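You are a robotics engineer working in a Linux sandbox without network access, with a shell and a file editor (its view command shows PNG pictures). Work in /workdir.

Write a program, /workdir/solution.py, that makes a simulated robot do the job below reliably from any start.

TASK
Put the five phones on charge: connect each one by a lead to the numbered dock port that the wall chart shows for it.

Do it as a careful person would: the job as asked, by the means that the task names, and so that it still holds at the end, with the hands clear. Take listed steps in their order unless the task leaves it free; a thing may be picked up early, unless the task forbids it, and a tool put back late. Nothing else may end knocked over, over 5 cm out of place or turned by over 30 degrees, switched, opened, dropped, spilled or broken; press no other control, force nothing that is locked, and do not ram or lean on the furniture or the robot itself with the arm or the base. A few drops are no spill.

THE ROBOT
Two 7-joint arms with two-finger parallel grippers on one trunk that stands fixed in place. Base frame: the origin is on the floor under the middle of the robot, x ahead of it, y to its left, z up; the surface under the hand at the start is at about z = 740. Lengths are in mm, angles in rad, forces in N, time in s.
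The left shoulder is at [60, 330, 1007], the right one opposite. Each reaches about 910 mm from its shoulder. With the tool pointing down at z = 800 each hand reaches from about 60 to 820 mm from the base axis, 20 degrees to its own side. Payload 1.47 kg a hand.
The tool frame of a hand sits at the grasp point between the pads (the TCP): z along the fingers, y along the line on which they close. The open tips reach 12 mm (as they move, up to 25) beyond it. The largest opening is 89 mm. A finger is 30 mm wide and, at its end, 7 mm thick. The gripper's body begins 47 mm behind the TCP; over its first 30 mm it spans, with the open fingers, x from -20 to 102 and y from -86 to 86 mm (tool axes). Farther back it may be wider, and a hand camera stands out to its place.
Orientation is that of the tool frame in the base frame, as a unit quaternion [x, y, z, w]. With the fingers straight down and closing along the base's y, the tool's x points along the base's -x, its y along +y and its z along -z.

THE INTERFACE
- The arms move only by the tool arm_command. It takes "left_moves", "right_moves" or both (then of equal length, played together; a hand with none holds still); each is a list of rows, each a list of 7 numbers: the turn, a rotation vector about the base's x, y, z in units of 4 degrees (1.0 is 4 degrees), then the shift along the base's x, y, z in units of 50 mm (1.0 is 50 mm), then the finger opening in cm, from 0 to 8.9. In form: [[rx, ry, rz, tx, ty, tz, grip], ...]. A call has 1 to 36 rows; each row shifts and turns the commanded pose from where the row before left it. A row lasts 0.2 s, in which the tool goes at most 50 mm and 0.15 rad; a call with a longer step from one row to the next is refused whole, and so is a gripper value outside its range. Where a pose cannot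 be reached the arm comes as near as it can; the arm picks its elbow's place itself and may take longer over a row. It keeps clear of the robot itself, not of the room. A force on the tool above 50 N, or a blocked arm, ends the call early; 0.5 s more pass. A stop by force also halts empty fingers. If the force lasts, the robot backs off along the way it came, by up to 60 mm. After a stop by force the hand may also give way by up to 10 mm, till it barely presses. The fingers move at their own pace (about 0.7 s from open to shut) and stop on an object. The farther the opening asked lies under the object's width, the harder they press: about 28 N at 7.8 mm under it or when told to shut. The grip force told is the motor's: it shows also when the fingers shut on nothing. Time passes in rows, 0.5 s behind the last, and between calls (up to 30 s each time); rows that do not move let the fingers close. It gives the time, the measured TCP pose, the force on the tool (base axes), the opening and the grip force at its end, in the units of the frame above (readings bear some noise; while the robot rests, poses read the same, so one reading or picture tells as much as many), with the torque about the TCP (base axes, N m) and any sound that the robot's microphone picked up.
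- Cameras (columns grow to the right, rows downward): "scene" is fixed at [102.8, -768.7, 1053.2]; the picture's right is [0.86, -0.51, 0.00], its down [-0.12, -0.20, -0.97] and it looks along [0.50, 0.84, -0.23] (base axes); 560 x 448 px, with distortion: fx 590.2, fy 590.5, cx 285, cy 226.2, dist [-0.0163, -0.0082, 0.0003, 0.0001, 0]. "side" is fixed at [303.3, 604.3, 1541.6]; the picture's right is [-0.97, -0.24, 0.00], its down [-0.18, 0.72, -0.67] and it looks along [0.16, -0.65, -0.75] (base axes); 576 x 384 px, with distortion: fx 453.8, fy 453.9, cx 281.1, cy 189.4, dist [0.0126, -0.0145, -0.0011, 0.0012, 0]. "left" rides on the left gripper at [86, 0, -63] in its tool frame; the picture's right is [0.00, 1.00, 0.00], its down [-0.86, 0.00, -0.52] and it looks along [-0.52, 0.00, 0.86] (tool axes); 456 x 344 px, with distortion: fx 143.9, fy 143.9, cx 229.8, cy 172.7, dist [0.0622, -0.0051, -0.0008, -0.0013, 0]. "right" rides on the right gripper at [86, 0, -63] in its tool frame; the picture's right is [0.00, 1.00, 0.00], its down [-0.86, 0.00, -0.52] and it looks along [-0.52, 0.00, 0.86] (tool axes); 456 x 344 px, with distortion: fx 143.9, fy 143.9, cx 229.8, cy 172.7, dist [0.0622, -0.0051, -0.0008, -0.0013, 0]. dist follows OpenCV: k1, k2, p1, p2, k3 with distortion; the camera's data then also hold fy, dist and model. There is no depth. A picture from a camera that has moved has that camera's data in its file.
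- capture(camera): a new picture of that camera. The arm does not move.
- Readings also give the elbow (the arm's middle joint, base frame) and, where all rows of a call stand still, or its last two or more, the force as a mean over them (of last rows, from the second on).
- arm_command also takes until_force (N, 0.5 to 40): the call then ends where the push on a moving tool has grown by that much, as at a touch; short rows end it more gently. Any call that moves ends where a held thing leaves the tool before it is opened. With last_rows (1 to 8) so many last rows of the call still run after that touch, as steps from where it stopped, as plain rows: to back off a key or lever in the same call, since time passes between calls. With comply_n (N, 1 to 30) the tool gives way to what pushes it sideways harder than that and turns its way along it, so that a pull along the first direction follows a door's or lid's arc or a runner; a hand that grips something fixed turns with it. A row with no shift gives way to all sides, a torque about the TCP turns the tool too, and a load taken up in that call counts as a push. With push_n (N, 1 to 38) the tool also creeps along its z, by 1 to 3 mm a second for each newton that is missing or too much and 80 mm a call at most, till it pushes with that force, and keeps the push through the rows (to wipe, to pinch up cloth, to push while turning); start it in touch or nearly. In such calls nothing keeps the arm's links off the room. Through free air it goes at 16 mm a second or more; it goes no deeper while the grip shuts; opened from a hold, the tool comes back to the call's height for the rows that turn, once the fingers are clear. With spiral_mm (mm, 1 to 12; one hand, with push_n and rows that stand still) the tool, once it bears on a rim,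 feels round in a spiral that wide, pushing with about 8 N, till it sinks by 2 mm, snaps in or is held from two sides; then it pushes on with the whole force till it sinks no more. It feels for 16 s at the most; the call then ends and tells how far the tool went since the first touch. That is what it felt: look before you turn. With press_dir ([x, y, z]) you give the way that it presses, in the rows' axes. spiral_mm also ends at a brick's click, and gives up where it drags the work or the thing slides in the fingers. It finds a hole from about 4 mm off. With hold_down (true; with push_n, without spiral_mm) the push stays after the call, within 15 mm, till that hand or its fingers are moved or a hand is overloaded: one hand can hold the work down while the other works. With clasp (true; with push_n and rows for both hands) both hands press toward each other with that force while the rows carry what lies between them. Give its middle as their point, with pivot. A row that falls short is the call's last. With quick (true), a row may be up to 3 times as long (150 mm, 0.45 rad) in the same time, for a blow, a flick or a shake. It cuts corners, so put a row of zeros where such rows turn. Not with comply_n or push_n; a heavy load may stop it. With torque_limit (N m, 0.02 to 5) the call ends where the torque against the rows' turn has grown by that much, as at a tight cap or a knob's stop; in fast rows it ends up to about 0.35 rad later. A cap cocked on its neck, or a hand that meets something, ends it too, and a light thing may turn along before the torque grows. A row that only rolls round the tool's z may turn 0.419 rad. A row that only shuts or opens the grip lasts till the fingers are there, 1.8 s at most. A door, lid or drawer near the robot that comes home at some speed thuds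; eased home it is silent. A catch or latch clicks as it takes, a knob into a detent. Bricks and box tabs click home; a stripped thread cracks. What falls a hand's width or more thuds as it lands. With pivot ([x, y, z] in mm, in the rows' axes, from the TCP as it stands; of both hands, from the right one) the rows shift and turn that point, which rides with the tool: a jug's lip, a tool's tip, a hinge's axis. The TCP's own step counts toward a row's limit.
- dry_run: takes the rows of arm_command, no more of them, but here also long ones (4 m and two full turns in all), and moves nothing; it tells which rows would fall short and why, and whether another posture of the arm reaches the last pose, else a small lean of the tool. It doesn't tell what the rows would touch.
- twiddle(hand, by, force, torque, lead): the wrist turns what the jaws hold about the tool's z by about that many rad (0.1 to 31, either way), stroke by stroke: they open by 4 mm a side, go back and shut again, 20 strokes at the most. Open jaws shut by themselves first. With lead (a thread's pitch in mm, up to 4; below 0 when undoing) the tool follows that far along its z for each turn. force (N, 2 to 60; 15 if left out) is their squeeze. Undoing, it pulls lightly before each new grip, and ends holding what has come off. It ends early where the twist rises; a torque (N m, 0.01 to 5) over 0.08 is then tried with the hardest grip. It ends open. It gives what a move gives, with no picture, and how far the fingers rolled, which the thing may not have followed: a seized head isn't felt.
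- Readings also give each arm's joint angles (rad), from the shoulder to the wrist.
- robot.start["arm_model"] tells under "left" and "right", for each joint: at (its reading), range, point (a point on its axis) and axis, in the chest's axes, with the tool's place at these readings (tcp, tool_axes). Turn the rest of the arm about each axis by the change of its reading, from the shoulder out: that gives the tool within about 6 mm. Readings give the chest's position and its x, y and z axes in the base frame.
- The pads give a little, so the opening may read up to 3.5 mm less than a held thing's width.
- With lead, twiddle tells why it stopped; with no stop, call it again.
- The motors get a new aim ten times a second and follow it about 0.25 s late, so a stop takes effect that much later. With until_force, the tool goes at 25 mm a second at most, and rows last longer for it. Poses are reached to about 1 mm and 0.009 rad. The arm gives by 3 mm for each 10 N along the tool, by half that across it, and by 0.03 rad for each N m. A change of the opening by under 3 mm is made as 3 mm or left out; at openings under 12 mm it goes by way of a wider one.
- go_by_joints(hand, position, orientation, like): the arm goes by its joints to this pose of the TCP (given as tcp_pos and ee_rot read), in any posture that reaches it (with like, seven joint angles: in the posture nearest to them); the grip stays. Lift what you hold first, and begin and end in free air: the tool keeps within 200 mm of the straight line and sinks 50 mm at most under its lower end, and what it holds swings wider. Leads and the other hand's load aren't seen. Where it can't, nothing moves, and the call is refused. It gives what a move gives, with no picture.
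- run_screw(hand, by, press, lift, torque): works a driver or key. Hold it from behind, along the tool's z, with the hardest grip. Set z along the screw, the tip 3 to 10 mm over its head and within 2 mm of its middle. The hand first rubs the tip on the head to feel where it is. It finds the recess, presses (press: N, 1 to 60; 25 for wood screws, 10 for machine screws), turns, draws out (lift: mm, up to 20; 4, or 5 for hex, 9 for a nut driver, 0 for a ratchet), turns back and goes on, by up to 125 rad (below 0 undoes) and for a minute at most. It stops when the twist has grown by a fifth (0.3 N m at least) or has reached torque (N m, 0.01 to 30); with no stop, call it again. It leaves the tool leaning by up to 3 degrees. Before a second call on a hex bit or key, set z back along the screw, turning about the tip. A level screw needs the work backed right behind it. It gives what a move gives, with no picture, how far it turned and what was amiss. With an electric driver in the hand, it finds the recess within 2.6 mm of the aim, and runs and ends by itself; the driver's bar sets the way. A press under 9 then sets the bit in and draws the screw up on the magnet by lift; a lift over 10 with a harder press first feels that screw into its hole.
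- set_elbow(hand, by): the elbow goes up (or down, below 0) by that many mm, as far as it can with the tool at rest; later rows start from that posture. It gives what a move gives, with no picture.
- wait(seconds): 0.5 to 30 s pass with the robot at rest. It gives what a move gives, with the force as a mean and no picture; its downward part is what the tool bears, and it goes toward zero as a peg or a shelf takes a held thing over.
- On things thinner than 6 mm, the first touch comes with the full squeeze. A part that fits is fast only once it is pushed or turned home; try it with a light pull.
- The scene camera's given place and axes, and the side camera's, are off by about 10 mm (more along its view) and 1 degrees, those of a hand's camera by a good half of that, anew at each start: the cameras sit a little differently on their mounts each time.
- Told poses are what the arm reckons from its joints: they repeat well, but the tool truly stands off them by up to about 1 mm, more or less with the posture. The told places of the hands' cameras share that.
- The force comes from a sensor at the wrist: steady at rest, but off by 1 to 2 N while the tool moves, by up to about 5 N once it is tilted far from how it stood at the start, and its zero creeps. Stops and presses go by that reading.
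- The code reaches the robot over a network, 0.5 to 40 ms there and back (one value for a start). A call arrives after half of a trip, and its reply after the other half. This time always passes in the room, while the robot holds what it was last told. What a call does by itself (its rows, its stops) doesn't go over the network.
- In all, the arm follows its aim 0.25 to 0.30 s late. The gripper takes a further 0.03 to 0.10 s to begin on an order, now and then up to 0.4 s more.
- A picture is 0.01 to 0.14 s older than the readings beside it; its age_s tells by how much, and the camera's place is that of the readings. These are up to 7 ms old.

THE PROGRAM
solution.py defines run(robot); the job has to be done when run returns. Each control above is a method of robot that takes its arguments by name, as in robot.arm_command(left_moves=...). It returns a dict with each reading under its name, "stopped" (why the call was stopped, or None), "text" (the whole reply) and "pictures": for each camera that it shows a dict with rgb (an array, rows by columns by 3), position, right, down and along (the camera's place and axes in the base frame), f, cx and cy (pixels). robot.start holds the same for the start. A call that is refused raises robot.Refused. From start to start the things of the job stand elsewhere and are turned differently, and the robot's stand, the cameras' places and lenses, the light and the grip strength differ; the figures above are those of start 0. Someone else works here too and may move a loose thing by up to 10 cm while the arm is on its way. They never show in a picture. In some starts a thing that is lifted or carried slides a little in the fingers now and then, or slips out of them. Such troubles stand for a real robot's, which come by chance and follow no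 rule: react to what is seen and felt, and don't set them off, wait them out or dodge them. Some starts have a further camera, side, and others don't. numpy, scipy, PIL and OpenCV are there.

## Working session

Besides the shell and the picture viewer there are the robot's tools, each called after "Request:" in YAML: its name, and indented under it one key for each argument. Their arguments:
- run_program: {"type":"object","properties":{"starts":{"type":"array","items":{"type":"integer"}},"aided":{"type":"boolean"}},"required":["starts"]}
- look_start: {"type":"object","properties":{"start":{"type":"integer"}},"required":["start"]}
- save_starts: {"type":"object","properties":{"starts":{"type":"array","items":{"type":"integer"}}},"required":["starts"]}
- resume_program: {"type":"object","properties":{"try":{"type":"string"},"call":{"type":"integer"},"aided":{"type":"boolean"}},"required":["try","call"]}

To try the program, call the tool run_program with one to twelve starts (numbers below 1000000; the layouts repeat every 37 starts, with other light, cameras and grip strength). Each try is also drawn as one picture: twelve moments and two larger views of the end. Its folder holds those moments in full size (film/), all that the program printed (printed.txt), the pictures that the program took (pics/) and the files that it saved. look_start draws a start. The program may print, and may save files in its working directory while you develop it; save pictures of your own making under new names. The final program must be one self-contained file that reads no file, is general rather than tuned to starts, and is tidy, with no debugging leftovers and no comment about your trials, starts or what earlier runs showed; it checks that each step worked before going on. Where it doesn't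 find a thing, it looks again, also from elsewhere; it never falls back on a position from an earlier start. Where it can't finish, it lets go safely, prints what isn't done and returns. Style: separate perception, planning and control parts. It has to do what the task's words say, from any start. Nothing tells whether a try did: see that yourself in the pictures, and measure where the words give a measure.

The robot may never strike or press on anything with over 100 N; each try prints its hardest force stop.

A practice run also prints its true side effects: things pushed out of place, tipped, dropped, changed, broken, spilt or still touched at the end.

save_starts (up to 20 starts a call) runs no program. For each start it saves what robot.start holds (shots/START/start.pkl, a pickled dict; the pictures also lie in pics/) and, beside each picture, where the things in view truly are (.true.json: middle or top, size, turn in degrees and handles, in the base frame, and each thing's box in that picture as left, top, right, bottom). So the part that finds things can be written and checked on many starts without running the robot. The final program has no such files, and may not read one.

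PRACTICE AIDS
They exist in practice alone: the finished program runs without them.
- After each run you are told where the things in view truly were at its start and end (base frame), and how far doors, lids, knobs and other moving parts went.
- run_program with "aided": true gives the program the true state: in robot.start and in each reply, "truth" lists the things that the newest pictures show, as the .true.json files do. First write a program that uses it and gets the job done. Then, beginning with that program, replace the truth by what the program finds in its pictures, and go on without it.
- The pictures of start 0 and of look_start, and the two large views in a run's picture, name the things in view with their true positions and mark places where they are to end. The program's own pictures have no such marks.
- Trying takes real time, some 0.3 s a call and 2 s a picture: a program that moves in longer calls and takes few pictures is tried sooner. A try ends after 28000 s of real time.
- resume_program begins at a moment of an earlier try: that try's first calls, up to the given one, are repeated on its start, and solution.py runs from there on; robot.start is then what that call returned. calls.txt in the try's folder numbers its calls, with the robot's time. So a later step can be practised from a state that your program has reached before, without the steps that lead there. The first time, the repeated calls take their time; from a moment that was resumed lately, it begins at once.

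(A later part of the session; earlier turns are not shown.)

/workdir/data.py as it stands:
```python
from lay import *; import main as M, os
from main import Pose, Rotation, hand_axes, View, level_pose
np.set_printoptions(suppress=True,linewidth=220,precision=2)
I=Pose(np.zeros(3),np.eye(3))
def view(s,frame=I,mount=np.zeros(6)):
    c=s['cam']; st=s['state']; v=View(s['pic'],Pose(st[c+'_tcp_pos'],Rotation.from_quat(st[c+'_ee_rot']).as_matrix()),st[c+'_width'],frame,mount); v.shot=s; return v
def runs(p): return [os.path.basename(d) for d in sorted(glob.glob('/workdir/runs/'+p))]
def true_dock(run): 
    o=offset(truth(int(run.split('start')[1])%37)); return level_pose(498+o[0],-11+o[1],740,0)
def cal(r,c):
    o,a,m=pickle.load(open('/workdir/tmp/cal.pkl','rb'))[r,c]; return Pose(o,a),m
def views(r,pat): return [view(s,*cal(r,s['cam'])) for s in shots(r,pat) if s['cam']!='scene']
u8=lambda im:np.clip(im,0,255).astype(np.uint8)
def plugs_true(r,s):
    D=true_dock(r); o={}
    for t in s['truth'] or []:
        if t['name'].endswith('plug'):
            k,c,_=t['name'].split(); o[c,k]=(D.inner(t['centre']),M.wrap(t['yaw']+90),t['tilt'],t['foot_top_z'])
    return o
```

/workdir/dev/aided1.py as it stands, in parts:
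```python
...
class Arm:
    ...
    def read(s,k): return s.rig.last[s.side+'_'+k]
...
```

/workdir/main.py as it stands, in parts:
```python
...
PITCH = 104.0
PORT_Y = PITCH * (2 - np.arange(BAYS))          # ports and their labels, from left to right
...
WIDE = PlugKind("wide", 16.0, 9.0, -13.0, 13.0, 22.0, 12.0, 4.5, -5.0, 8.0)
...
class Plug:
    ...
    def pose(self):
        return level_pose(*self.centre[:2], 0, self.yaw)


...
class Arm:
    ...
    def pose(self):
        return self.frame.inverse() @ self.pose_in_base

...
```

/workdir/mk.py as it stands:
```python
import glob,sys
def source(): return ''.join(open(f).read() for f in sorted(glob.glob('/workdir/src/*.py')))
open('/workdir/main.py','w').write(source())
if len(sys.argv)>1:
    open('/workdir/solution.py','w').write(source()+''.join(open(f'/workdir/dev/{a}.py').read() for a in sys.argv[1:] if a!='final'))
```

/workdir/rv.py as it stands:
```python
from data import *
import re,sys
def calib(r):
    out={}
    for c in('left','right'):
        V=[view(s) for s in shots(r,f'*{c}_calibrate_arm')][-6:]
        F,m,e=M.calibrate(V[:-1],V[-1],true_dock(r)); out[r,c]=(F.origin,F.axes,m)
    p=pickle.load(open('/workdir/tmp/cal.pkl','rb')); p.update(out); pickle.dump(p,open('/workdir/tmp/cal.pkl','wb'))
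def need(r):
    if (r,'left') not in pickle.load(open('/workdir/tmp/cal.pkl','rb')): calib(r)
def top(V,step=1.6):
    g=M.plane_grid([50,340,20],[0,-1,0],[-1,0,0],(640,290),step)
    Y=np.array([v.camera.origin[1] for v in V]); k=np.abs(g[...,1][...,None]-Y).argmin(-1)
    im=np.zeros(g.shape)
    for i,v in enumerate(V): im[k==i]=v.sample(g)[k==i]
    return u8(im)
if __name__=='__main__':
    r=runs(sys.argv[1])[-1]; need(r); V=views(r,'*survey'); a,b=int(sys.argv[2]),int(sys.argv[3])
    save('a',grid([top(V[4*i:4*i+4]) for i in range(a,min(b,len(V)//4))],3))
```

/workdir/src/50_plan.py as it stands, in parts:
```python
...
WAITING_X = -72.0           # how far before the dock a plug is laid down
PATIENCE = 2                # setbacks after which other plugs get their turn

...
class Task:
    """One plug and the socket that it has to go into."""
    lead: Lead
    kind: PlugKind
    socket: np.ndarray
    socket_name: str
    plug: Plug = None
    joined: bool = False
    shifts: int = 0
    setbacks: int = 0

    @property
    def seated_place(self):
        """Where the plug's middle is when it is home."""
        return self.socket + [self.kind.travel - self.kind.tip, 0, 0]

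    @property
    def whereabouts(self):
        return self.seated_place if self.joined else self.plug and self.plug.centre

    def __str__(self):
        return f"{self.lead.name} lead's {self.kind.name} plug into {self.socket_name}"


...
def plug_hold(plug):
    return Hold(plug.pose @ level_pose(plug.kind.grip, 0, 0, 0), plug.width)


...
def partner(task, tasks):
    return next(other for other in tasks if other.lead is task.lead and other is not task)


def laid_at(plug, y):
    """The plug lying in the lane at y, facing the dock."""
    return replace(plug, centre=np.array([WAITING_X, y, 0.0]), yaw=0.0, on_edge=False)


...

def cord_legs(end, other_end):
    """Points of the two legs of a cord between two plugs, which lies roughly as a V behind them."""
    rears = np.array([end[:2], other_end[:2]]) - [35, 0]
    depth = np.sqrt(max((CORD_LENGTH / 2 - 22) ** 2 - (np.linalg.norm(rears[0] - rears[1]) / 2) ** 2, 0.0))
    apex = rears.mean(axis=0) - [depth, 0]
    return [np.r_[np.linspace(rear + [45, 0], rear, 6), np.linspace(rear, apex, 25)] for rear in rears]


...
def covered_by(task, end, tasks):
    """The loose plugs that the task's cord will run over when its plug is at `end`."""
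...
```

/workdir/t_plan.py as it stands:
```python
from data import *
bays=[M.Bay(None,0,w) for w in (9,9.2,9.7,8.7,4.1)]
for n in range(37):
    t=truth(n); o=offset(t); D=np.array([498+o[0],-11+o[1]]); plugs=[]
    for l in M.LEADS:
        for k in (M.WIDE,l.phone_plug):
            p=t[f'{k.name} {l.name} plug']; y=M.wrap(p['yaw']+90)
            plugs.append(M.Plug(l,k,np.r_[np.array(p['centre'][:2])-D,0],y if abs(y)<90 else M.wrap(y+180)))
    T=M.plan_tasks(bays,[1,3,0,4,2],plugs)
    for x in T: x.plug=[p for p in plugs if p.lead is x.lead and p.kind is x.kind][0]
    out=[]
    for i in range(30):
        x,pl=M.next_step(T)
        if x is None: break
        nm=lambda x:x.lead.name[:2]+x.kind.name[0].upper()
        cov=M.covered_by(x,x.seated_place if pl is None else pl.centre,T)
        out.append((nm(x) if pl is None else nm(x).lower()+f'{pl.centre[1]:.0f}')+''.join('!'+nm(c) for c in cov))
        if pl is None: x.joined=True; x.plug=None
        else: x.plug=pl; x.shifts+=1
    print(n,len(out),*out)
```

View /workdir/tmp/a.png

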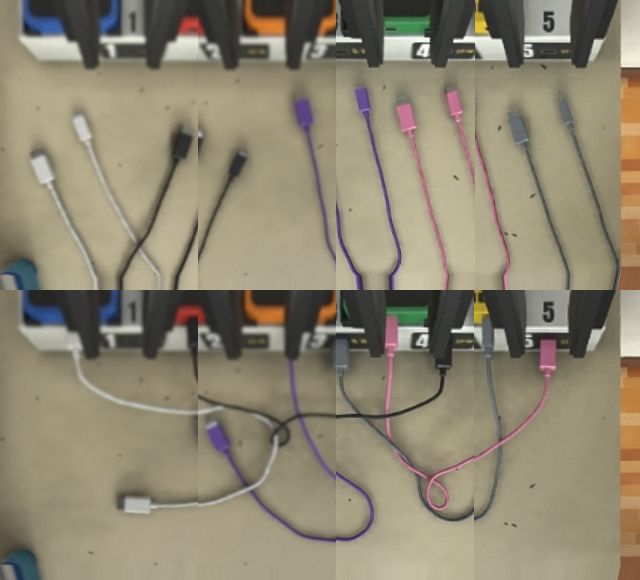

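```bash
cd /workdir && python - <<'E'
s=open('src/50_plan.py').read()
i=s.index('def cord_legs(')
s=s[:i]+'''def sockets_y(task, tasks):
    """Where along the dock the lead's phone and its port are."""
    phone, port = sorted((task, partner(task, tasks)), key=lambda end: end.kind is WIDE)
    return phone.socket[1], port.socket[1]


def in_lane(y, tasks):
    """The tasks whose loose plugs lie in the lane that runs back from the dock at y."""
    return [task for task in tasks
            if task.plug is not None and abs(plug_hold(task.plug).pose.origin[1] - y) < LANE_REACH]


def waiting_lane(task, due, tasks):
    """The free lane, near its own phone, where a plug can wait while the due one is connected."""
    taken = [other.socket[1] for other in tasks if other.joined or other is due]
    lanes = [y for y in (PORT_Y[0] + PITCH, *PORT_Y, task.socket[1]) if y not in taken]
    return min(lanes, key=lambda y: (abs(y - sockets_y(task, tasks)[0]) + abs(y - task.plug.centre[1]) / 10
                                     + 60 * len(set(in_lane(y, tasks)) - {task, due})))


def next_step(tasks):
    """The next task, and the place to lay its plug at (None if it is to go into its socket).

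    The leads have their turns from left to right. A wide plug that has to go to the right of its
    phone waits till the end, since its cord would run over leads that are still loose. A cord
    also buries what lies in the lane behind its socket, so that lane is cleared first.
    """
    def rank(task):
        phone_y, port_y = sockets_y(task, tasks)
        late = task.kind is WIDE and port_y < phone_y
        return task.setbacks // (PATIENCE + 1), late, phone_y if late else -phone_y, task.kind is not WIDE

    due = min((task for task in tasks if task.plug is not None), key=rank, default=None)
    if due is None:
        return None, None
    for task in sorted(in_lane(due.socket[1], tasks), key=rank):
        if task is not due and task.shifts <= PATIENCE and task.setbacks <= PATIENCE:
            if task.kind is not WIDE and set(in_lane(task.socket[1], tasks)) <= {task}:
                return task, None
            return task, laid_at(task.plug, waiting_lane(task, due, tasks))
    return due, None
'''
s=s.replace('''PATIENCE = 2 ''','''LANE_REACH = 38.0           # how far to either side of its socket a cord gets in the fingers' way
PATIENCE = 2 ''')
s=s.replace('''    @property
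    def whereabouts(self):
        return self.seated_place if self.joined else self.plug and self.plug.centre

''','')
open('src/50_plan.py','w').write(s)
t=open('t_plan.py').read()
t=t.replace("        cov=M.covered_by(x,x.seated_place if pl is None else pl.centre,T)\n","        cov=[]\n").replace("    print(n,len(out),*out)","    print(n,len(out),*out,'  ',' '.join(f'{p.centre[1]:.0f}' for p in plugs))")
open('t_plan.py','w').write(t)
E
python mk.py dbg wrap && python t_plan.py
```

```text
0 15 whw312 whS blw208 blS blw104 puW puS piw0 piS piw-104 grW grR piW blW whW    281 229 181 131 36 -15 -65 -119 -142 -196
1 14 whw208 whS blw104 blS whw312 puW puS piw-104 piS grW grR piW blW whW    237 184 164 112 62 8 -54 -108 -193 -244
2 15 whw312 whS blw208 blS blw104 puW puS piw0 piS piw-104 grW grR piW blW whW    265 210 148 95 85 31 -44 -99 -152 -206
3 12 whS blw104 blS puW puS piw-104 piS grW grR piW blW whW    304 262 154 106 34 -19 -65 -117 -176 -226
4 14 whw312 whS blw208 blS blw104 puW puS piw-104 piS grW grR piW blW whW    292 247 164 110 39 -14 -68 -122 -169 -221
5 14 whw312 whS blw208 blS blw104 puW puS piw-104 piS grW grR piW blW whW    274 228 129 79 74 22 -57 -109 -201 -252
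6 14 whw208 whS blw104 blS whw312 puW puS piw-104 piS grW grR piW blW whW    259 205 143 89 68 18 -68 -123 -169 -223
7 14 whw312 whS blw208 blS blw104 puW puS piw-104 piS grW grR piW blW whW    278 224 167 115 34 8 -56 -108 -177 -225
8 14 whw208 whS blw104 blS whw312 puW puS piw-104 piS grW grR piW blW whW    251 197 146 95 35 -12 -61 -111 -170 -223
9 13 whw312 whS blw104 blS puW puS piw-104 piS grW grR piW blW whW    261 207 128 78 37 -15 -67 -118 -173 -219
10 13 whS blw104 blS whw312 puW piw-104 puS piS grW grR piW blW whW    202 153 157 107 46 -4 30 -23 -151 -192
11 13 whw312 whS blw104 blS puW puS piw-104 piS grW grR piW blW whW    282 231 149 96 42 -12 -63 -113 -208 -260
12 14 whw312 whS blw208 blS blw104 puW puS piw-104 piS grW grR piW blW whW    283 229 171 117 50 -2 -74 -128 -157 -210
13 12 whS blw104 blS puW puS piw-104 piS grW grR piW blW whW    328 275 146 97 43 -10 -63 -116 -169 -223
14 13 whw312 whS blS blw104 puW puS piS piw-104 grW grR piW blW whW    253 200 197 143 43 -9 -5 -59 -190 -234
15 13 whw312 whS blw104 blS puW puS piw-104 piS grW grR piW blW whW    266 212 139 86 47 -6 -72 -122 -185 -236
16 13 whS blw208 blS blw104 puW puS piw-104 piS grW grR piW blW whW    301 256 167 121 28 -25 -78 -132 -174 -225
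17 15 whw312 whS blw208 blS blw104 puW puS piw0 piS piw-104 grW grR piW blW whW    288 235 192 138 86 32 -26 -79 -182 -233
18 13 whw312 whS blw104 blS puW puS piw-104 piS grW grR piW blW whW    273 222 137 83 37 -17 -79 -131 -181 -234
19 14 whS blw208 blS blw104 puW puS piw0 piS piw-104 grW grR piW blW whW    311 260 168 114 49 -4 -44 -98 -164 -213
20 15 whw312 whS blw208 blS blw104 puW puS piw0 piS piw-104 grW grR piW blW whW    294 247 166 123 48 -6 -45 -99 -184 -237
21 14 whS blw208 whw312 blS blw104 puW puS piw-104 piS grW grR piW blW whW    189 136 174 127 70 25 -60 -113 -191 -236
22 15 whw312 whS blw208 blS blw104 puW puS piw0 piS piw-104 grW grR piW blW whW    279 228 174 126 79 26 -69 -122 -137 -186
23 14 whw312 whS blw208 blS blw104 puW puS piw-104 piS grW grR piW blW whW    242 189 187 134 43 -7 -70 -120 -181 -233
24 13 whS blw208 blS blw104 piW puw-104 piS puS grW grR puW blW whW    314 261 192 140 42 -12 78 26 -148 -202
25 13 whS blw208 blS blw104 puW puS piS piw-104 grW grR piW blW whW    321 272 191 137 59 11 -15 -68 -154 -207
26 15 whw208 whS puS whw312 blW puw104 blS piw0 piS piw-104 grW grR piW puW whW    240 186 24 -29 54 1 -64 -118 -98 -152
27 14 whw208 whS blw104 blS whw312 puW puS piw-104 piS grW grR piW blW whW    249 204 155 108 39 -15 -72 -118 -154 -198
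28 14 whw312 whS blw208 blS blw104 puW puS piw-104 piS grW grR piW blW whW    277 229 169 119 59 6 -65 -118 -165 -219
29 15 whw312 whS blw208 blS blw104 puW puS piw0 piS piw-104 grW grR piW blW whW    260 206 172 118 55 4 -38 -94 -159 -208
30 15 whw312 whS blw208 blS blw104 puW puS piw0 piS piw-104 grW grR piW blW whW    272 226 165 111 34 -20 -46 -95 -150 -197
31 15 whw312 whS blw208 blS blw104 puW piw0 puS piS piw-104 grW grR piW blW whW    251 202 178 123 62 9 21 -40 -149 -203
32 13 whS blw104 blS puW puS piw0 piS piw-104 grW grR piW blW whW    304 252 141 97 32 -12 -49 -93 -175 -221
33 13 whw312 whS blS blw104 puW puS piw-104 piS grW grR piW blW whW    285 239 197 143 43 -10 -80 -134 -185 -234
34 14 whw312 whS blw208 blS blw104 puW piw-104 puS piS grW grR piW blW whW    289 239 156 106 57 3 21 -33 -181 -225
35 14 whw312 whS blw208 blS blw104 puW puS piw-104 piS grW grR piW blW whW    274 220 169 115 41 -13 -66 -119 -178 -226
36 14 whw312 whS blw208 blS blw104 puW puS piw-104 piS grW grR piW blW whW    289 246 183 133 37 -17 -74 -128 -175 -221
```

```bash
cd /workdir && python - <<'E'
s=open('src/50_plan.py').read()
i=s.index('def waiting_lane(')
s=s[:i]+'''def changes_sides(task, y, other_y, tasks):
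    """Whether a lead's two loose plugs would swap sides on going to these places along the dock."""
    other = partner(task, tasks).plug
    return other is not None and (task.plug.centre[1] - other.centre[1]) * (y - other_y) < 0


def waiting_lane(task, due, tasks):
    """The free lane, near its own phone, where a plug can wait while the due one is connected."""
    other = partner(task, tasks)
    other_y = other.socket[1] if other is due or other.plug is None else other.plug.centre[1]
    taken = [end.socket[1] for end in tasks if end.joined or end is due]

    def cost(y):
        return (abs(y - sockets_y(task, tasks)[0]) + abs(y - task.plug.centre[1]) / 10
                + 80 * len(set(in_lane(y, tasks)) - {task, due, other})
                + 150 * changes_sides(task, y, other_y, tasks))

    return min((y for y in (PORT_Y[0] + PITCH, *PORT_Y, task.socket[1]) if y not in taken), key=cost)


def next_step(tasks):
    """The next task, and the place to lay its plug at (None if it is to go into its socket).

    The leads have their turns from left to right. A wide plug that has to go to the right of its
    phone waits till the end, since its cord would run over leads that are still loose. A cord
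    also buries what lies in the lane behind its socket, so that lane is cleared first.
    """
    def rank(task):
        phone_y, port_y = sockets_y(task, tasks)
        late = task.kind is WIDE and port_y < phone_y
        return task.setbacks // (PATIENCE + 1), late, phone_y if late else -phone_y, task.kind is not WIDE

    due = min((task for task in tasks if task.plug is not None), key=rank, default=None)
    if due is None:
        return None, None
    in_way, other = in_lane(due.socket[1], tasks), partner(due, tasks)
    if other.plug is not None and changes_sides(due, due.socket[1], other.plug.centre[1], tasks):
        in_way.append(other)
    for task in sorted(in_way, key=rank):
        if task is not due and max(task.shifts, task.setbacks) <= PATIENCE:
            return task, laid_at(task.plug, waiting_lane(task, due, tasks))
    return due, None
'''
open('src/50_plan.py','w').write(s)
E
python mk.py dbg wrap && python t_plan.py | cut -c1-110 | awk '{k="";for(i=3;i<=$2+2;i++)k=k" "$i; c[k]=c[k]" "$1} END{for(k in c)print c[k]":"k}'
```

```text
 14: whw312 whS blS blw104 puW puS piS piw-104 grW grR piW blW whW
 3 13 16 19 32: whS blw208 blS blw104 puW puS piw0 piS piw-104 grW grR piW blW whW
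 33: whw312 whS blS blw104 puW puS piw0 piS piw-104 grW grR piW blW whW
 25: whS blw208 blS blw104 puW puS piS piw-104 grW grR piW blW whW
 26: whw312 whS puw208 puS puw104 blW blS piw0 piS piw-104 grW grR piW puW whW
 0 1 2 4 5 6 7 8 9 11 12 15 17 18 20 21 22 23 27 28 29 30 35 36: whw312 whS blw208 blS blw104 puW puS piw0 piS piw-104 grW grR piW blW whW
 24: whS blw208 blS blw104 piW puw0 piS puS puw-104 grW grR puW blW whW
 10 31 34: whw312 whS blw208 blS blw104 puW piw0 puS piS piw-104 grW grR piW blW whW
```

Request:
run_program:
  starts: [1,2,21,32]
  aided: true

```text
start 1: the program ran to its end; ended at 580 s after 354 calls; force stops 0; side effects: none; picture: runs/014_start1/film.png
truly, at the start (base frame, mm): white charging lead middle [323.0, 326.0, 742.0]; wide white plug middle [440.0, 326.0, 744.0], turned -103.0 degrees; slim white plug middle [428.0, 273.0, 744.0], turned -103.0 degrees; black charging lead middle [372.0, 242.0, 742.0]; wide black plug middle [492.0, 253.0, 744.0], turned -105.0 degrees; slim black plug middle [478.0, 201.0, 744.0], turned -105.0 degrees; purple charging lead middle [366.0, 115.0, 742.0]; wide purple plug middle [478.0, 151.0, 744.0], turned -86.0 degrees; slim purple plug middle [482.0, 97.0, 744.0], turned -86.0 degrees; pink charging lead middle [350.0, 20.0, 742.0]; wide pink plug middle [467.0, 35.0, 744.0], turned -96.0 degrees; slim pink plug middle [461.0, -19.0, 744.0], turned -96.0 degrees; grey charging lead middle [354.0, -87.0, 742.0]; wide grey plug middle [471.0, -104.0, 744.0], turned -112.0 degrees; round grey plug middle [455.0, -155.0, 744.0], turned -112.0 degrees; yellow cased phone middle [610.0, -67.0, 789.0], turned -90.0 degrees
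truly, at the end (base frame, mm): white charging lead middle [443.0, 273.0, 759.0]; wide white plug middle [534.0, 193.0, 759.0], turned -90.0 degrees; slim white plug middle [537.0, 349.0, 789.0], turned -89.0 degrees; black charging lead middle [468.0, 118.0, 763.0]; wide black plug middle [534.0, -14.0, 761.0], turned -91.0 degrees; slim black plug middle [537.0, 245.0, 788.0], turned -88.0 degrees; purple charging lead middle [431.0, 198.0, 758.0]; wide purple plug middle [534.0, 297.0, 760.0], turned -90.0 degrees; slim purple plug middle [538.0, 141.0, 789.0], turned -89.0 degrees; pink charging lead middle [445.0, -36.0, 757.0]; wide pink plug middle [534.0, -118.0, 760.0], turned -91.0 degrees; slim pink plug middle [538.0, 37.0, 788.0], turned -90.0 degrees; grey charging lead middle [428.0, 6.0, 755.0]; wide grey plug middle [534.0, 89.0, 760.0], turned -88.0 degrees; round grey plug middle [541.0, -67.0, 789.0], turned -90.0 degrees; dust brush middle [312.0, 530.0, 784.0], turned -90.0 degrees

start 2: the program ran to its end; ended at 329 s after 224 calls; force stops 0; side effects: none; picture: runs/014_start2/film.png
truly, at the start (base frame, mm): white charging lead middle [310.0, 102.0, 743.0]; wide white plug middle [422.0, 154.0, 744.0], turned -77.0 degrees; slim white plug middle [421.0, 99.0, 744.0], turned -81.0 degrees; black charging lead middle [272.0, 35.0, 743.0]; wide black plug middle [389.0, 37.0, 744.0], turned -100.0 degrees; slim black plug middle [379.0, -16.0, 744.0], turned -105.0 degrees; purple charging lead middle [336.0, -72.0, 743.0]; wide purple plug middle [444.0, -26.0, 744.0], turned -76.0 degrees; slim purple plug middle [453.0, -80.0, 744.0], turned -80.0 degrees; pink charging lead middle [273.0, -130.0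, 743.0]; wide pink plug middle [382.0, -155.0, 745.0], turned -124.0 degrees; slim pink plug middle [367.0, -210.0, 744.0], turned -117.0 degrees; grey charging lead middle [257.0, -275.0, 742.0]; wide grey plug middle [375.0, -263.0, 744.0], turned -97.0 degrees; round grey plug middle [372.0, -317.0, 744.0], turned -97.0 degrees; yellow cased phone middle [560.0, -267.0, 789.0], turned -90.0 degrees
truly, at the end (base frame, mm): white charging lead middle [369.0, 136.0, 753.0]; wide white plug middle [449.0, 217.0, 744.0], turned -56.0 degrees; slim white plug middle [488.0, 149.0, 789.0], turned -90.0 degrees; black charging lead middle [310.0, 61.0, 743.0]; wide black plug middle [423.0, 8.0, 744.0], turned -119.0 degrees; slim black plug middle [380.0, -16.0, 744.0], turned -114.0 degrees; purple charging lead middle [380.0, 9.0, 755.0]; wide purple plug middle [484.0, 97.0, 760.0], turned -90.0 degrees; slim purple plug middle [488.0, -59.0, 789.0], turned -90.0 degrees; pink charging lead middle [321.0, -79.0, 744.0]; wide pink plug middle [448.0, -88.0, 746.0], turned -116.0 degrees; slim pink plug middle [368.0, -208.0, 744.0], turned -138.0 degrees; grey charging lead middle [257.0, -275.0, 742.0]; wide grey plug middle [375.0, -263.0, 744.0], turned -97.0 degrees; round grey plug middle [372.0, -317.0, 744.0], turned -97.0 degrees; blue cased phone middle [582.0, 149.0, 789.0], turned -90.0 degrees

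start 21: the program ran to its end; ended at 385 s after 250 calls; force stops 0; side effects: none; picture: runs/014_start21/film.png
truly, at the start (base frame, mm): white charging lead middle [347.0, 225.0, 742.0]; wide white plug middle [465.0, 228.0, 744.0], turned -102.0 degrees; slim white plug middle [454.0, 175.0, 744.0], turned -102.0 degrees; black charging lead middle [438.0, 142.0, 743.0]; wide black plug middle [527.0, 213.0, 744.0], turned -61.0 degrees; slim black plug middle [553.0, 166.0, 744.0], turned -61.0 degrees; purple charging lead middle [433.0, 28.0, 743.0]; wide purple plug middle [518.0, 109.0, 744.0], turned -58.0 degrees; slim purple plug middle [545.0, 64.0, 744.0], turned -63.0 degrees; pink charging lead middle [397.0, -32.0, 743.0]; wide pink plug middle [513.0, -21.0, 745.0], turned -94.0 degrees; slim pink plug middle [507.0, -74.0, 744.0], turned -99.0 degrees; grey charging lead middle [398.0, -231.0, 742.0]; wide grey plug middle [485.0, -152.0, 744.0], turned -61.0 degrees; round grey plug middle [515.0, -197.0, 744.0], turned -61.0 degrees; yellow cased phone middle [660.0, -117.0, 789.0], turned -90.0 degrees
truly, at the end (base frame, mm): white charging lead middle [406.0, 279.0, 742.0]; wide white plug middle [526.0, 350.0, 744.0], turned -66.0 degrees; slim white plug middle [506.0, 213.0, 744.0], turned -99.0 degrees; black charging lead middle [462.0, 224.0, 754.0]; wide black plug middle [504.0, 167.0, 746.0], turned -140.0 degrees; slim black plug middle [588.0, 195.0, 789.0], turned -90.0 degrees; purple charging lead middle [479.0, 159.0, 758.0]; wide purple plug middle [584.0, 247.0, 760.0], turned -89.0 degrees; slim purple plug middle [588.0, 91.0, 789.0], turned -90.0 degrees; pink charging lead middle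 [427.0, 43.0, 748.0]; wide pink plug middle [548.0, 80.0, 774.0], turned -111.0 degrees; slim pink plug middle [508.0, -73.0, 744.0], turned -120.0 degrees; grey charging lead middle [398.0, -231.0, 742.0]; wide grey plug middle [485.0, -152.0, 744.0], turned -61.0 degrees; round grey plug middle [515.0, -197.0, 744.0], turned -61.0 degrees; blue cased phone middle [682.0, 299.0, 789.0], turned -90.0 degrees

start 32: the program ran to its end; ended at 690 s after 436 calls; force stops 0; side effects: none; picture: runs/014_start32/film.png
truly, at the start (base frame, mm): white charging lead middle [384.0, 376.0, 742.0]; wide white plug middle [505.0, 393.0, 744.0], turned -107.0 degrees; slim white plug middle [489.0, 341.0, 744.0], turned -107.0 degrees; black charging lead middle [374.0, 276.0, 742.0]; wide black plug middle [482.0, 230.0, 744.0], turned -127.0 degrees; slim black plug middle [450.0, 186.0, 744.0], turned -127.0 degrees; purple charging lead middle [352.0, 54.0, 743.0]; wide purple plug middle [438.0, 121.0, 744.0], turned -74.0 degrees; slim purple plug middle [476.0, 77.0, 744.0], turned -68.0 degrees; pink charging lead middle [356.0, 52.0, 745.0]; wide pink plug middle [468.0, 40.0, 744.0], turned 87.0 degrees; slim pink plug middle [454.0, -4.0, 744.0], turned 58.0 degrees; grey charging lead middle [367.0, -37.0, 743.0]; wide grey plug middle [474.0, -86.0, 744.0], turned -127.0 degrees; round grey plug middle [444.0, -132.0, 744.0], turned -127.0 degrees; yellow cased phone middle [610.0, -67.0, 789.0], turned -90.0 degrees
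truly, at the end (base frame, mm): white charging lead middle [444.0, 277.0, 760.0]; wide white plug middle [534.0, 193.0, 760.0], turned -90.0 degrees; slim white plug middle [538.0, 349.0, 789.0], turned -90.0 degrees; black charging lead middle [472.0, 116.0, 759.0]; wide black plug middle [534.0, -15.0, 760.0], turned -91.0 degrees; slim black plug middle [537.0, 244.0, 788.0], turned -88.0 degrees; purple charging lead middle [460.0, 164.0, 761.0]; wide purple plug middle [533.0, 296.0, 760.0], turned -86.0 degrees; slim purple plug middle [536.0, 140.0, 788.0], turned -88.0 degrees; pink charging lead middle [459.0, 12.0, 759.0]; wide pink plug middle [534.0, -119.0, 760.0], turned 89.0 degrees; slim pink plug middle [536.0, 38.0, 788.0], turned 85.0 degrees; grey charging lead middle [429.0, -1.0, 757.0]; wide grey plug middle [534.0, 89.0, 760.0], turned -89.0 degrees; round grey plug middle [541.0, -68.0, 789.0], turned -89.0 degrees; dust brush middle [312.0, 530.0, 784.0], turned -90.0 degrees
```

```bash
cd /workdir && python sm.py '014*'
```

```text
== 014_start1
 !!#2 left hand out of reach, approached as far as the arm can: row 11 (row 
whW [-72 312] I [-108.2 235.9] -14 0.88 err [0.3 1.4] 1  RELAY to [-72 312] rest 0.6 w 16.1 c 0
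whS  I [-119.5 183.1] -14 0.91 err [-0.2 1] 1  RELAY to [-72 203.1] CORD [-153.5 191.6] rest 0.7 w 3.1 c 5
whS  I [-72.3 202.4] -3 0.9 err [0.7 0.8] 0  GRIP rest 0.6 w 12.4 c 0 SEATED (0, 0) [5.9 0.4 0.2]
blW [-72 208] I [-56.6 163.5] -14 0.76 err [0.9 1] 0  RELAY to [-72 208] rest 0.7 w 16.1 c 0
blS  I [-69.7 111.6] -15 0.75 err [0.2 0.7] 0  GRIP rest 0.7 w 12.4 c 0 SEATED (0, 0) [5.4 0.4 -0.1]
blW [-72 104] I [-63.2 213.8] 5 0.8 err [0.7 0.3] 0  RELAY to [-62 96] rest 0.5 w 16.1 c 0
puW  I [-70 60.7] 3 0.79 err [0.7 1.4] 0  GRIP rest 0.6 w 16.1 c 0 SEATED (0, 0) [8 -0.1 0.9]
puS  I [-63.6 10.8] -35 0.74 err [0 0.5] 0  GRIP rest 0.5 w 12.4 c 0 SEATED (0, 0) [7.4 -0.1 0.2]
piW [-72 0] I [-81.3 -53.8] -6 0.82 err [1.1 0.1] 0  RELAY to [-72 0] rest 0.4 w 16.1 c 0
piS  I [-86.5 -107.9] -6 0.8 err [0.4 0.1] 0  GRIP rest 0.4 w 12.4 c 0 SEATED (0, 0) [6.8 0 0.3]
piW [-72 -104] I [-63.1 5.3] 5 0.83 err [-0.1 0.9] 0  RELAY to [-72 -108] rest 0.5 w 16.1 c 0
grW  I [-78 -192.6] -22 0.77 err [1.9 0.6] 0  GRIP rest 0.5 w 16.1 c 0 SEATED (0, 0) [7.5 -0.1 0.7]
grR  I [-93.3 -242.4] -51 0.6 err [1.8 1.5] 1  GRIP rest 0.6 w 9.2 c 0 SEATED (0, 0) [14.5 -0.2 0.4]
piW  I [-66.8 -121.1] -52 0.81 err [0.2 0.7] 1 [739.0, 754.0] GRIP rest 0.5 w 16.1 c 0 SEATED (0, 1.4) [10.2 -0 -0.8]
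blW  I [-39.7 78.2] -46 0.79 err [0.9 -0.4] -1 [739.0, 754.0] GRIP rest 0.3 w 16.1 c 0 SEATED (-1.4, 0) [7 -0.1 0.1]
whW  I [-64.8 316.7] 7 0.92 err [0.2 0.5] 0  GRIP rest 0.7 w 16.1 c 0 SEATED (0, 0) [8 -0.1]
REAL 682 cpu 13
== 014_start2

whW [-72 312] I [-75.8 264.1] 12 0.96 err [1.1 0.8] 1  RELAY to [-72 312] rest 0.4 w 15.8 c 0
whS  I [-73 208.8] 16 0.93 err [0.9 0.1] 0  GRIP rest 0.2 w 12.2 c 0 SEATED (0, 0) [6.9 -0.3 0.3]
blW [-72 208] I [-80 145.3] -38 0.79 err [0.6 0.3] 0  !!#79 left hand out of reach, approached as far as the arm can: row 5 (row 5 RELAY to [-72 208] rest 0.6 w 15.8 c 0
blS  INSPECT False [-118.3 97.2] -22 0.83 err [1.1 -0.6] -11 
blS  INSPECT False [-117.7 98] -34 0.82 err [1.2 -1.3] 1 
blS  INSPECT False [-117.9 98.2] -34 0.82 err [1.4 -1.4] 1 
blW [-72 104] I [-69.9 207.1] -4 0.9 err [-0.3 0.9] 1  RELAY to [-62 116] rest 0.4 w 15.8 c 0
puW  I [-53.8 85] 14 0.86 err [0.3 -0.1] 0  GRIP rest 0.6 w 15.8 c 0 SEATED (0, 0) [9.3 0 0.5]
puS  I [-43.4 30.4] 17 0.8 err [-0.1 0.6] 0  GRIP rest 0.6 w 12.2 c 0 SEATED (0, 0) [6.5 0.2 0.3]
piW [-72 0] I [-72.7 18.8] -44 0.85 err [-0.2 0.2] 0 [738.0, 756.0] RELAY to [-72 0] rest 0.7 w 15.8 c 0
piS  INSPECT False [-130 -97.6] -44 0.7 err [-0.6 0.6] -4 
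Traceback (most recent call last):  File "solution.py", line 1427, in run  try: (globals().get('dev_run') or _run)(_Rec(robot))  ~~~~~~~~~~~~~~~~~~~~~~~~~~~~~~~~~~^^^^^^^^^^^^^  File "solution.py", line 1363, in run  job.connect_all()  ~~~~~~~~~~~~~~~^^  File "solution.py", line 1352, in connect_all  self.locate_plugs(self.survey(self.SURVEY_Y))  ~~~~~~~~~~~~~~~~~^^^^^^^^^^^^^^^^^^^^^^^^^^^^  File "solution.py", line 1199, in locate_plugs  found = locate_ends(patches, lead, {task.kind: task.plug for task in loose}, self.doubted)  File "solution.py", line 701, in locate_ends  for fits in find_plugs(patch, lead, [(kind, False) for kind in expected]):  ~~~~~~~~~~^^^^^^^^^^^^^^^^^^^^^^^^^^^^^^^^^^^^^^^^^^^^^^^^^^^  File "solution.py", line 682, in find_plugs  rough = max(fit_plug(patch, lead, shapes, spot, np.arange(0, 360, 10), 10, 1.0), key=lambda plug: plug.support) ValueError: max() iterable argument is empty
REAL 331 cpu 16
== 014_start21

whW [-72 312] I [-134.2 187.1] -12 0.9 err [0.9 0.2] 0  RELAY to [-72 312] rest 0.8 w 15.9 c 0
whS  I [-144.2 132.6] -29 0.82 err [0.4 -0.4] 0  RELAY to [-72 132.6] CORD [-190.9 161.5] rest 0.8 w 2.7 c 2
whS  I [-74.1 122.9] -14 0.97 err [0.3 -0.5] 1  RELAY to [-102 170.9] rest 4.1 w 0.0 c 22
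grR [-72 -156] INSPECT False [-41.4 173.5] 40 0.55 err [-294.9 -289.2] -11 
blW [-72 208] I [-46.4 169.8] 38 0.84 err [0.8 -1] 1  RELAY to [-72 208] rest 0.7 w 15.9 c 0
blS  I [-39.8 120.9] 25 0.86 err [1.5 -1.1] 1  RELAY to [-72 160.9] CORD [-90 98.7] rest 0.8 w 2.4 c 3
blS  I [-71.5 151.9] -11 0.78 err [0.9 -2.4] 0  RELAY to [-72 140] CORD [-121.9 158.8] rest 1.0 w 2.7 c 6
blS  I [-72.8 145.5] 7 0.68 err [0.5 -2.1] 0  GRIP rest 1.1 w 12.7 c 0 SEATED (0, 0) [5.9 -0.5 0.2]
blW [-72 104] I [-72.9 208.6] 5 0.81 err [1.5 -1.3] 0  RELAY to [-112 96] rest 0.8 w 15.9 c 0
puW  I [-80.8 69.4] 32 0.82 err [0.4 -1.4] 0  RELAY to [-62 89.4] CORD [-112.2 49.8] rest 1.0 w 2.7 c 5
puW  I [-64.5 91.7] 21 0.75 err [1.2 -1.8] 0  RELAY to [-132 111.7] CORD [-99.1 78.4] rest 0.9 w 3.2 c 0
puW  I [-134.3 122] 30 0.78 err [-0.1 -0.9] 1  GRIP rest 1.0 w 15.9 c 0 SEATED (0, 0) [6.2 -0.3 0.4]
puS  I [-50.3 23.9] 31 0.75 err [0.5 -0.8] 1  GRIP rest 0.8 w 12.4 c 0 SEATED (0, 0) [6.2 -0.5 0.1]
piW [-72 0] INSPECT False [-85.4 -60.1] -4 0.78 err [28.8 101.9] -17 [768.0, 781.0]
Traceback (most recent call last):  File "solution.py", line 1427, in run  try: (globals().get('dev_run') or _run)(_Rec(robot))  ~~~~~~~~~~~~~~~~~~~~~~~~~~~~~~~~~~^^^^^^^^^^^^^  File "solution.py", line 1363, in run  job.connect_all()  ~~~~~~~~~~~~~~~^^  File "solution.py", line 1352, in connect_all  self.locate_plugs(self.survey(self.SURVEY_Y))  ~~~~~~~~~~~~~~~~~^^^^^^^^^^^^^^^^^^^^^^^^^^^^  File "solution.py", line 1199, in locate_plugs  found = locate_ends(patches, lead, {task.kind: task.plug for task in loose}, self.doubted)  File "solution.py", line 701, in locate_ends  for fits in find_plugs(patch, lead, [(kind, False) for kind in expected]):  ~~~~~~~~~~^^^^^^^^^^^^^^^^^^^^^^^^^^^^^^^^^^^^^^^^^^^^^^^^^^^  File "solution.py",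 line 682, in find_plugs  rough = max(fit_plug(patch, lead, shapes, spot, np.arange(0, 360, 10), 10, 1.0), key=lambda plug: plug.support) ValueError: max() iterable argument is empty
REAL 420 cpu 17
== 014_start32
 !!#2 left hand out of reach, approached as far as the arm can: row 9 (row 9
whS  I [-57.9 252.2] -17 0.9 err [1.3 0.3] 0  GRIP rest 0.5 w 12.4 c 0 SEATED (0, 0) [7.8 -0.9 0.4]
blW [-72 208] I [-66.1 141.8] -36 0.72 err [1.9 0.7] -1  RELAY to [-72 208] rest 0.5 w 16.0 c 0
blS  I [-97.5 98.8] -36 0.69 err [1.6 -0.5] -1  GRIP rest 0.5 w 12.4 c 0 SEATED (0, 0) [6.7 -0.3 -0]
blW [-72 104] I [-65.2 210.7] -15 0.77 err [1.5 -0.1] -1  RELAY to [-72 104] rest 0.5 w 16.0 c 0
puW  I [-110.8 32.5] 16 0.78 err [1.8 -0.6] 0  GRIP rest 0.6 w 16.0 c 0
puW  I [-82.6 209.3] 12 0.8 err [1 0.8] 0 [738.0, 755.0] GRIP rest 0.5 w 16.0 c 0 SEATED (1.4, 0) [7.5 -0 -0.2]
puS  I [-58.2 -22.2] -17 0.75 err [0.8 0.7] 0  GRIP rest 0.4 w 12.4 c 7 SEATED (0, 0) [6.1 -0.1]
piW [-72 0] I [-76.2 -36.1] -74 0.79 err [0.6 -0.3] -179  RELAY to [-72 0] rest 1.1 w 16.0 c 0
piS  I [-106 -33.3] -77 0.79 err [1.1 -0.5] -179  GRIP rest 1.2 w 12.4 c 0 SEATED (0, 0) [5.3 0.5 0.4]
piW [-72 -104] I [-54.4 -17.7] -11 0.72 err [1.2 0.1] 179 [738.0, 756.0] RELAY to [-102 -49.7] CORD [-127.7 3.7] rest 1.2 w 2.8 c 6
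grW  I [-74.2 -174.1] -37 0.73 err [0.5 -0.4] 0  GRIP rest 1.3 w 16.0 c 0 SEATED (0, 0) [7.1 0.5 0.6]
grR  I [-103.9 -218.7] -50 0.55 err [0.4 -0.8] 0  GRIP rest 1.2 w 9.2 c 0 SEATED (0, 0) [14.1 0.3 0.1]
piW  I [-27.9 -151.1] -21 0.51 err [2.9 -2] 177  RELAY to [-82 -183.1] CORD [-65.8 -135.3] rest 1.0 w 2.4 c 4
piW  I [-115.3 -192.1] -39 0.82 err [-0.4 -0.8] 179  GRIP rest 1.1 w 16.0 c 0 SEATED (0, 0) [8.1 0.4 0.4]
blW  I [-56.2 83.9] -48 0.62 err [1.6 0.7] 0 [739.0, 751.0] GRIP rest 1.3 w 16.0 c 0 SEATED (0, 0) [8.2 0.4 0.1]
whW  I [-41 303.7] -7 0.9 err [1.7 0.6] 0  GRIP rest 0.4 w 16.0 c 0 SEATED (0, 0) [7.8 -0.2 0.9]
REAL 996 cpu 16
```

```bash
cd /workdir && sed -n '/TASK black lead.s wide/,/TASK black lead.s wide plug into port 4 \[-72. 104/p' runs/014_start2/log.txt | cut -c1-260 | head -40; grep -n "out of reach" runs/014_start*/calls.txt runs/014_start*/printed.txt | head -5
```

```text
TASK black lead's wide plug into port 4 [-72. 208.   0.]
   #77 arm l t108 [432.2, 29.7, 844.5] [-9.9, 12.2, -0.0] F [0.7, 0.0, 0.3] w 22.3 q -3.0 
   #78 shot 23 left inspect
INSPECT True [-80.  145.3] -38  0.79 err [0.6 0.3] 0 [740.0, 749.0]
   #79 arm l t110 [414.5, 35.4, 840.2] [-34.5, 1.1, 0.6] F [-0.1, -0.1, 0.3] w 22.3 q -3.1 left hand out of reach, approached as far as the arm can: row 5 (row 5: joint 3, 7 at its end (1 is at the shoulder); short by 2.0 mm and 0.052 rad)
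   #80 arm l t111 [414.4, 35.6, 940.1] [-34.5, 1.2, 0.5] F [-0.2, -0.2, 0.2] w 22.3 q -3.0 
   #81 go_ l t114 [413.2, 37.0, 939.5] [-37.9, -0.1, 0.1] F [0.3, 0.1, -0.1] w 22.3 q [-0.7, 0.8, 1.7, 2.1, -0.8, 1.3, -2.5] 
   #82 arm l t115 [413.1, 37.5, 839.6] [-37.9, -0.1, 0.1] F [0.3, -0.4, 0.3] w 22.3 q -2.5 
   #83 arm l t118 [413.7, 37.5, 771.8] [-37.9, -0.2, 0.1] F [-0.1, 0.2, 0.0] w 22.3 q -2.4 
   #84 arm l t120 [413.5, 37.1, 765.5] [-37.9, -0.2, 0.1] F [-0.4, 0.1, 0.4] w 22.3 q -2.4 TOUCH
   #85 arm l t121 [414.0, 37.2, 766.7] [-37.9, -0.2, 0.1] F [-0.1, -0.1, 0.0] w 22.3 q -2.4 
   #86 arm l t122 [414.0, 37.3, 766.6] [-37.9, -0.2, 0.2] F [0.05, -0.08, 0.01] w 15.8 q -2.4 
RELAY to [-72. 208.   0.]  rest 0.6 width 15.8 crowding 0
   #87 arm l t126 [420.0, 96.6, 777.0] [0.2, 0.2, -0.1] F [-0.4, -0.5, 0.3] w 15.8 q -1.9 
   #88 arm l t126 [419.9, 97.0, 770.8] [0.1, 0.2, -0.1] F [-0.2, 0.1, -0.2] w 15.8 q -1.9 
   #89 arm l t128 [419.7, 96.8, 766.6] [0.1, 0.2, -0.1] F [-0.4, 0.1, 0.4] w 15.8 q -1.9 TOUCH
   #90 arm l t129 [419.7, 96.8, 766.6] [0.1, 0.2, -0.1] F [-0.37, 0.05, 0.13] w 22.0 q -1.9 
   #91 arm l t131 [419.3, 96.6, 844.5] [0.1, 0.2, -0.2] F [0.0, 0.2, 0.0] w 22.0 q -2.0 
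STATE whW -75,311,20 WRONG(array([-52.7, 324. ,   4.1]), 4.0) | blS -118,97,-22 | blW -72,208,0 | puS -45,31,8 | puW -54,85,14 | piS -131,-100,-28 | piW -117,-44,-34 | grR -127,-206,-8 | grW -124,-152,-6
TASK black lead's slim plug into phone 2 from the left None
   #92 arm l t133 [420.9, -31.3, 844.5] [-21.9, 12.0, 0.1] F [0.7, -0.1, 0.9] w 18.0 q -2.3 
   #93 shot 24 left inspect
INSPECT False [-118.3   97.2] -22  0.83 err [ 1.1 -0.6] -11 [740.0, 748.0]
   #94 arm l t135 [457.2, -36.3, 874.8] [0.3, 14.9, 0.1] F [0.8, -0.3, 0.3] w 18.0 q -2.0 
   #95 shot 25 left survey
   #96 arm l t137 [457.3, 104.2, 874.5] [0.3, 14.9, 0.1] F [1.3, -0.2, 0.3] w 18.0 q -2.2 
   #97 shot 26 left survey
   #98 arm l t138 [457.0, 103.9, 939.8] [0.3, 14.8, 0.1] F [0.8, -0.4, -0.1] w 18.0 q -2.2 
   #99 go_ l t140 [329.8, 499.7, 1019.9] [30.1, 0.1, -0.1] F [0.8, -0.5, 0.2] w 18.0 q [-2.3, 1.2, 2.3, 2.3, -0.8, 1.8, -2.3] 
   #100 go_ r t142 [456.6, -175.6, 940.2] [0.1, 14.9, -0.3] F [-0.3, 0.1, -0.1] w 24.1 q [-1.0, 0.5, 1.5, 2.0, -0.4, 1.4, -2.4] 
   #101 arm r t144 [456.4, -175.4, 874.6] [-0.0, 15.1, -0.2] F [-0.4, 0.1, -0.3] w 24.1 q -2.4 
   #102 shot 27 right survey
   #103 arm r t145 [456.6, -316.8, 874.6] [0.0, 14.9, 0.1] F [-0.2, 0.2, -0.3] w 24.1 q -2.7 
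   #104 shot 28 right survey
STATE whW -55,324,6 | blS -118,98,-34 | blW -71,207,-4 | puS -45,31,10 | puW -54,85,14 | piS -130,-100,-28 | piW -116,-44,-34 | grR -127,-206,-8 | grW -124,-152,-6
TASK black lead's slim plug into phone 2 from the left None
   #105 arm r t148 [456.7, -316.2, 940.1] [0.0, 14.7, 0.0] F [-0.6, 0.0, -0.2] w 24.1 q -2.7 
   #106 go_ r t149 [329.5, -499.9, 1020.6] [-29.9, -0.0, -0.1] F [-0.2, 0.2, -0.1] w 24.1 q [-2.3, 1.2, 2.3, 2.3, -0.8, 1.8, -2.3] 
   #107 go_ l t152 [417.1, -38.5, 939.6] [-34.1, 12.2, -0.0] F [0.8, -0.5, 0.6] w 18.0 q [-0.1, 0.7, 1.2, 1.6, -0.6, 1.5, -2.5] 
   #108 arm l t154 [416.8, -38.4, 844.7] [-34.0, 12.1, -0.1] F [1.0, 0.0, 0.7] w 18.0 q -2.5 
```

```bash
cd /workdir && cat t_hold.py; python sm.py '014_start21' -s | cut -c1-330 | head -12; ls runs/014_start21 | grep shot | sed -n '16,60p' | tr '\n' ' '
```

```text
from rv import *
import time
r=runs(sys.argv[1])[-1]; need(r); L={l.name:l for l in M.LEADS}; ims=[]
for v in views(r,'*inspect')[int(sys.argv[2]):int(sys.argv[3])]:
    c=v.hand.outer([60,0,0]); T=plugs_true(r,v.shot); k=min(T,key=lambda k:np.linalg.norm(T[k][0][:2]-c[:2])); lead=L[k[0]]
    t=time.time(); P=M.TablePatch(v,c[:2]-130,c[:2]+130,.5); kind=M.WIDE if k[1]=='wide' else lead.phone_plug
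    f=M.locate_ends([P],lead,[M.WIDE,lead.phone_plug],())
    im=u8(P.colour*128); im[~P.known]//=2
    if kind in f:
        p=M.measure_plug(P,f[kind]); task=M.Task(lead,kind,np.zeros(3),'',p)
        h,cr=M.choose_hold(P,task,[task]); cord=M.trace_cord(P,p); fp=M.free_place(P,task,M.replace(p,yaw=0.,centre=p.centre+[0,40,0])); 
        print(k,p.centre,T[k][0],round(p.fit,2),h.on_plug,round(cr),len(cord),round(time.time()-t,2))
        im[P.clutter(p,cord)]=(im[P.clutter(p,cord)]*.6+[100,0,0])
        cv2.polylines(im,[np.int32(P.cell(cord))],False,(0,255,0),1)
        for hh,col in((h,(0,255,255)),(M.plug_hold(fp),(255,255,0))):
            g=hh.footprint(); cv2.polylines(im,[np.int32(P.cell(np.array([g[0,0],g[0,-1],g[-1,-1],g[-1,0]])))],True,col,1)
    ims.append(cv2.resize(im[::-1,::-1],None,fx=.6,fy=.6,interpolation=cv2.INTER_AREA)[60:])
save('a',grid(ims,4))
== 014_start21

STATE whS -143,135,-10 | whW -135,188,-12 | blS -46,127,28 | blW -73,173,28 | puS -54,24,26 | puW -81,69,32 | piS -90,-113,-8 | piW -86,-60,-4 | grR -69,176,32 WRONG(array([-81.4, -237.6, 5]), 29.0) | grW -114,-191,30
whW [-72 312] I [-134.2 187.1] -12 0.9 err [0.9 0.2] 0  RELAY to [-72 312] rest 0.8 w 15.9 c 0
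STATE whS -144,133,-12 WRONG(array([-144 , 132.1, 5]), -29.0) | whW -72,312,0 | blS -46,127,28 | blW -73,173,28 | puS -54,24,26 | puW -81,69,32 | piS -90,-113,-8 | piW -86,-60,-4 | grR -69,176,32 WRONG(array([-81.4, -237.6, 5]), 29.0) | grW -114,-191,30
whS  I [-144.2 132.6] -29 0.82 err [0.4 -0.4] 0  RELAY to [-72 132.6] CORD [-190.9 161.5] rest 0.8 w 2.7 c 2
STATE whS -72,133,0 WRONG(array([-73.9, 122.4, 5]), -13.0) | whW -72,312,0 WRONG(array([-72.7, 309.4, 5]), 22.0) | blS -46,127,28 WRONG(array([-41.9, 124.5, 5]), 44.0) | blW -73,173,28 WRONG(array([-44.1, 171.5, 5]), 39.0) | puS -54,24,26 | puW -81,69,32 | piS -90,-113,-8 | piW -86,-60,-4 | grR -69,176,32 WRONG(array([-81.4, -23
whS  I [-74.1 122.9] -14 0.97 err [0.3 -0.5] 1  RELAY to [-102 170.9] rest 4.1 w 0.0 c 22
STATE whS -72,121,-14 | whW -74,311,24 | blS -44,125,44 | blW -47,170,38 | puS -53,24,26 | puW -81,69,32 | piS -91,-113,-8 | piW -86,-61,-4 | grR -41,173,40 WRONG(array([-81.4, -237.6, 5]), 29.0) | grW -115,-191,30
grR [-72 -156] INSPECT False [-41.4 173.5] 40 0.55 err [-294.9 -289.2] -11 
STATE whS -73,122,-14 | whW -74,311,24 | blS -43,125,44 | blW -47,170,38 | puS -54,24,26 | puW -82,69,32 | piS -91,-113,-8 | piW -85,-60,-4 | grR -85,-236,30 | grW -114,-191,28
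blW [-72 208] I [-46.4 169.8] 38 0.84 err [0.8 -1] 1  RELAY to [-72 208] rest 0.7 w 15.9 c 0
shot_016_right_survey.pkl shot_017_right_survey.pkl shot_018_left_survey.pkl shot_019_left_survey.pkl shot_020_left_inspect.pkl shot_021_left_inspect.pkl shot_022_left_inspect.pkl shot_023_left_survey.pkl shot_024_left_survey.pkl shot_025_right_survey.pkl shot_026_right_survey.pkl shot_027_left_inspect.pkl shot_028_left_survey.pkl shot_029_left_survey.pkl shot_030_right_survey.pkl shot_031_right_survey.pkl shot_032_left_inspect.pkl shot_033_left_inspect.pkl shot_034_left_inspect.pkl shot_035_left_inspect.pkl shot_036_left_pre.pkl shot_037_left_inspect.pkl shot_038_left_inspect.pkl shot_039_left_inspect.pkl shot_040_left_inspect.pkl shot_041_left_pre.pkl shot_042_left_inspect.pkl shot_043_left_pre.pkl shot_044_right_inspect.pkl shot_045_right_survey.pkl shot_046_right_survey.pkl shot_047_left_survey.pkl shot_048_left_survey.pkl 
```

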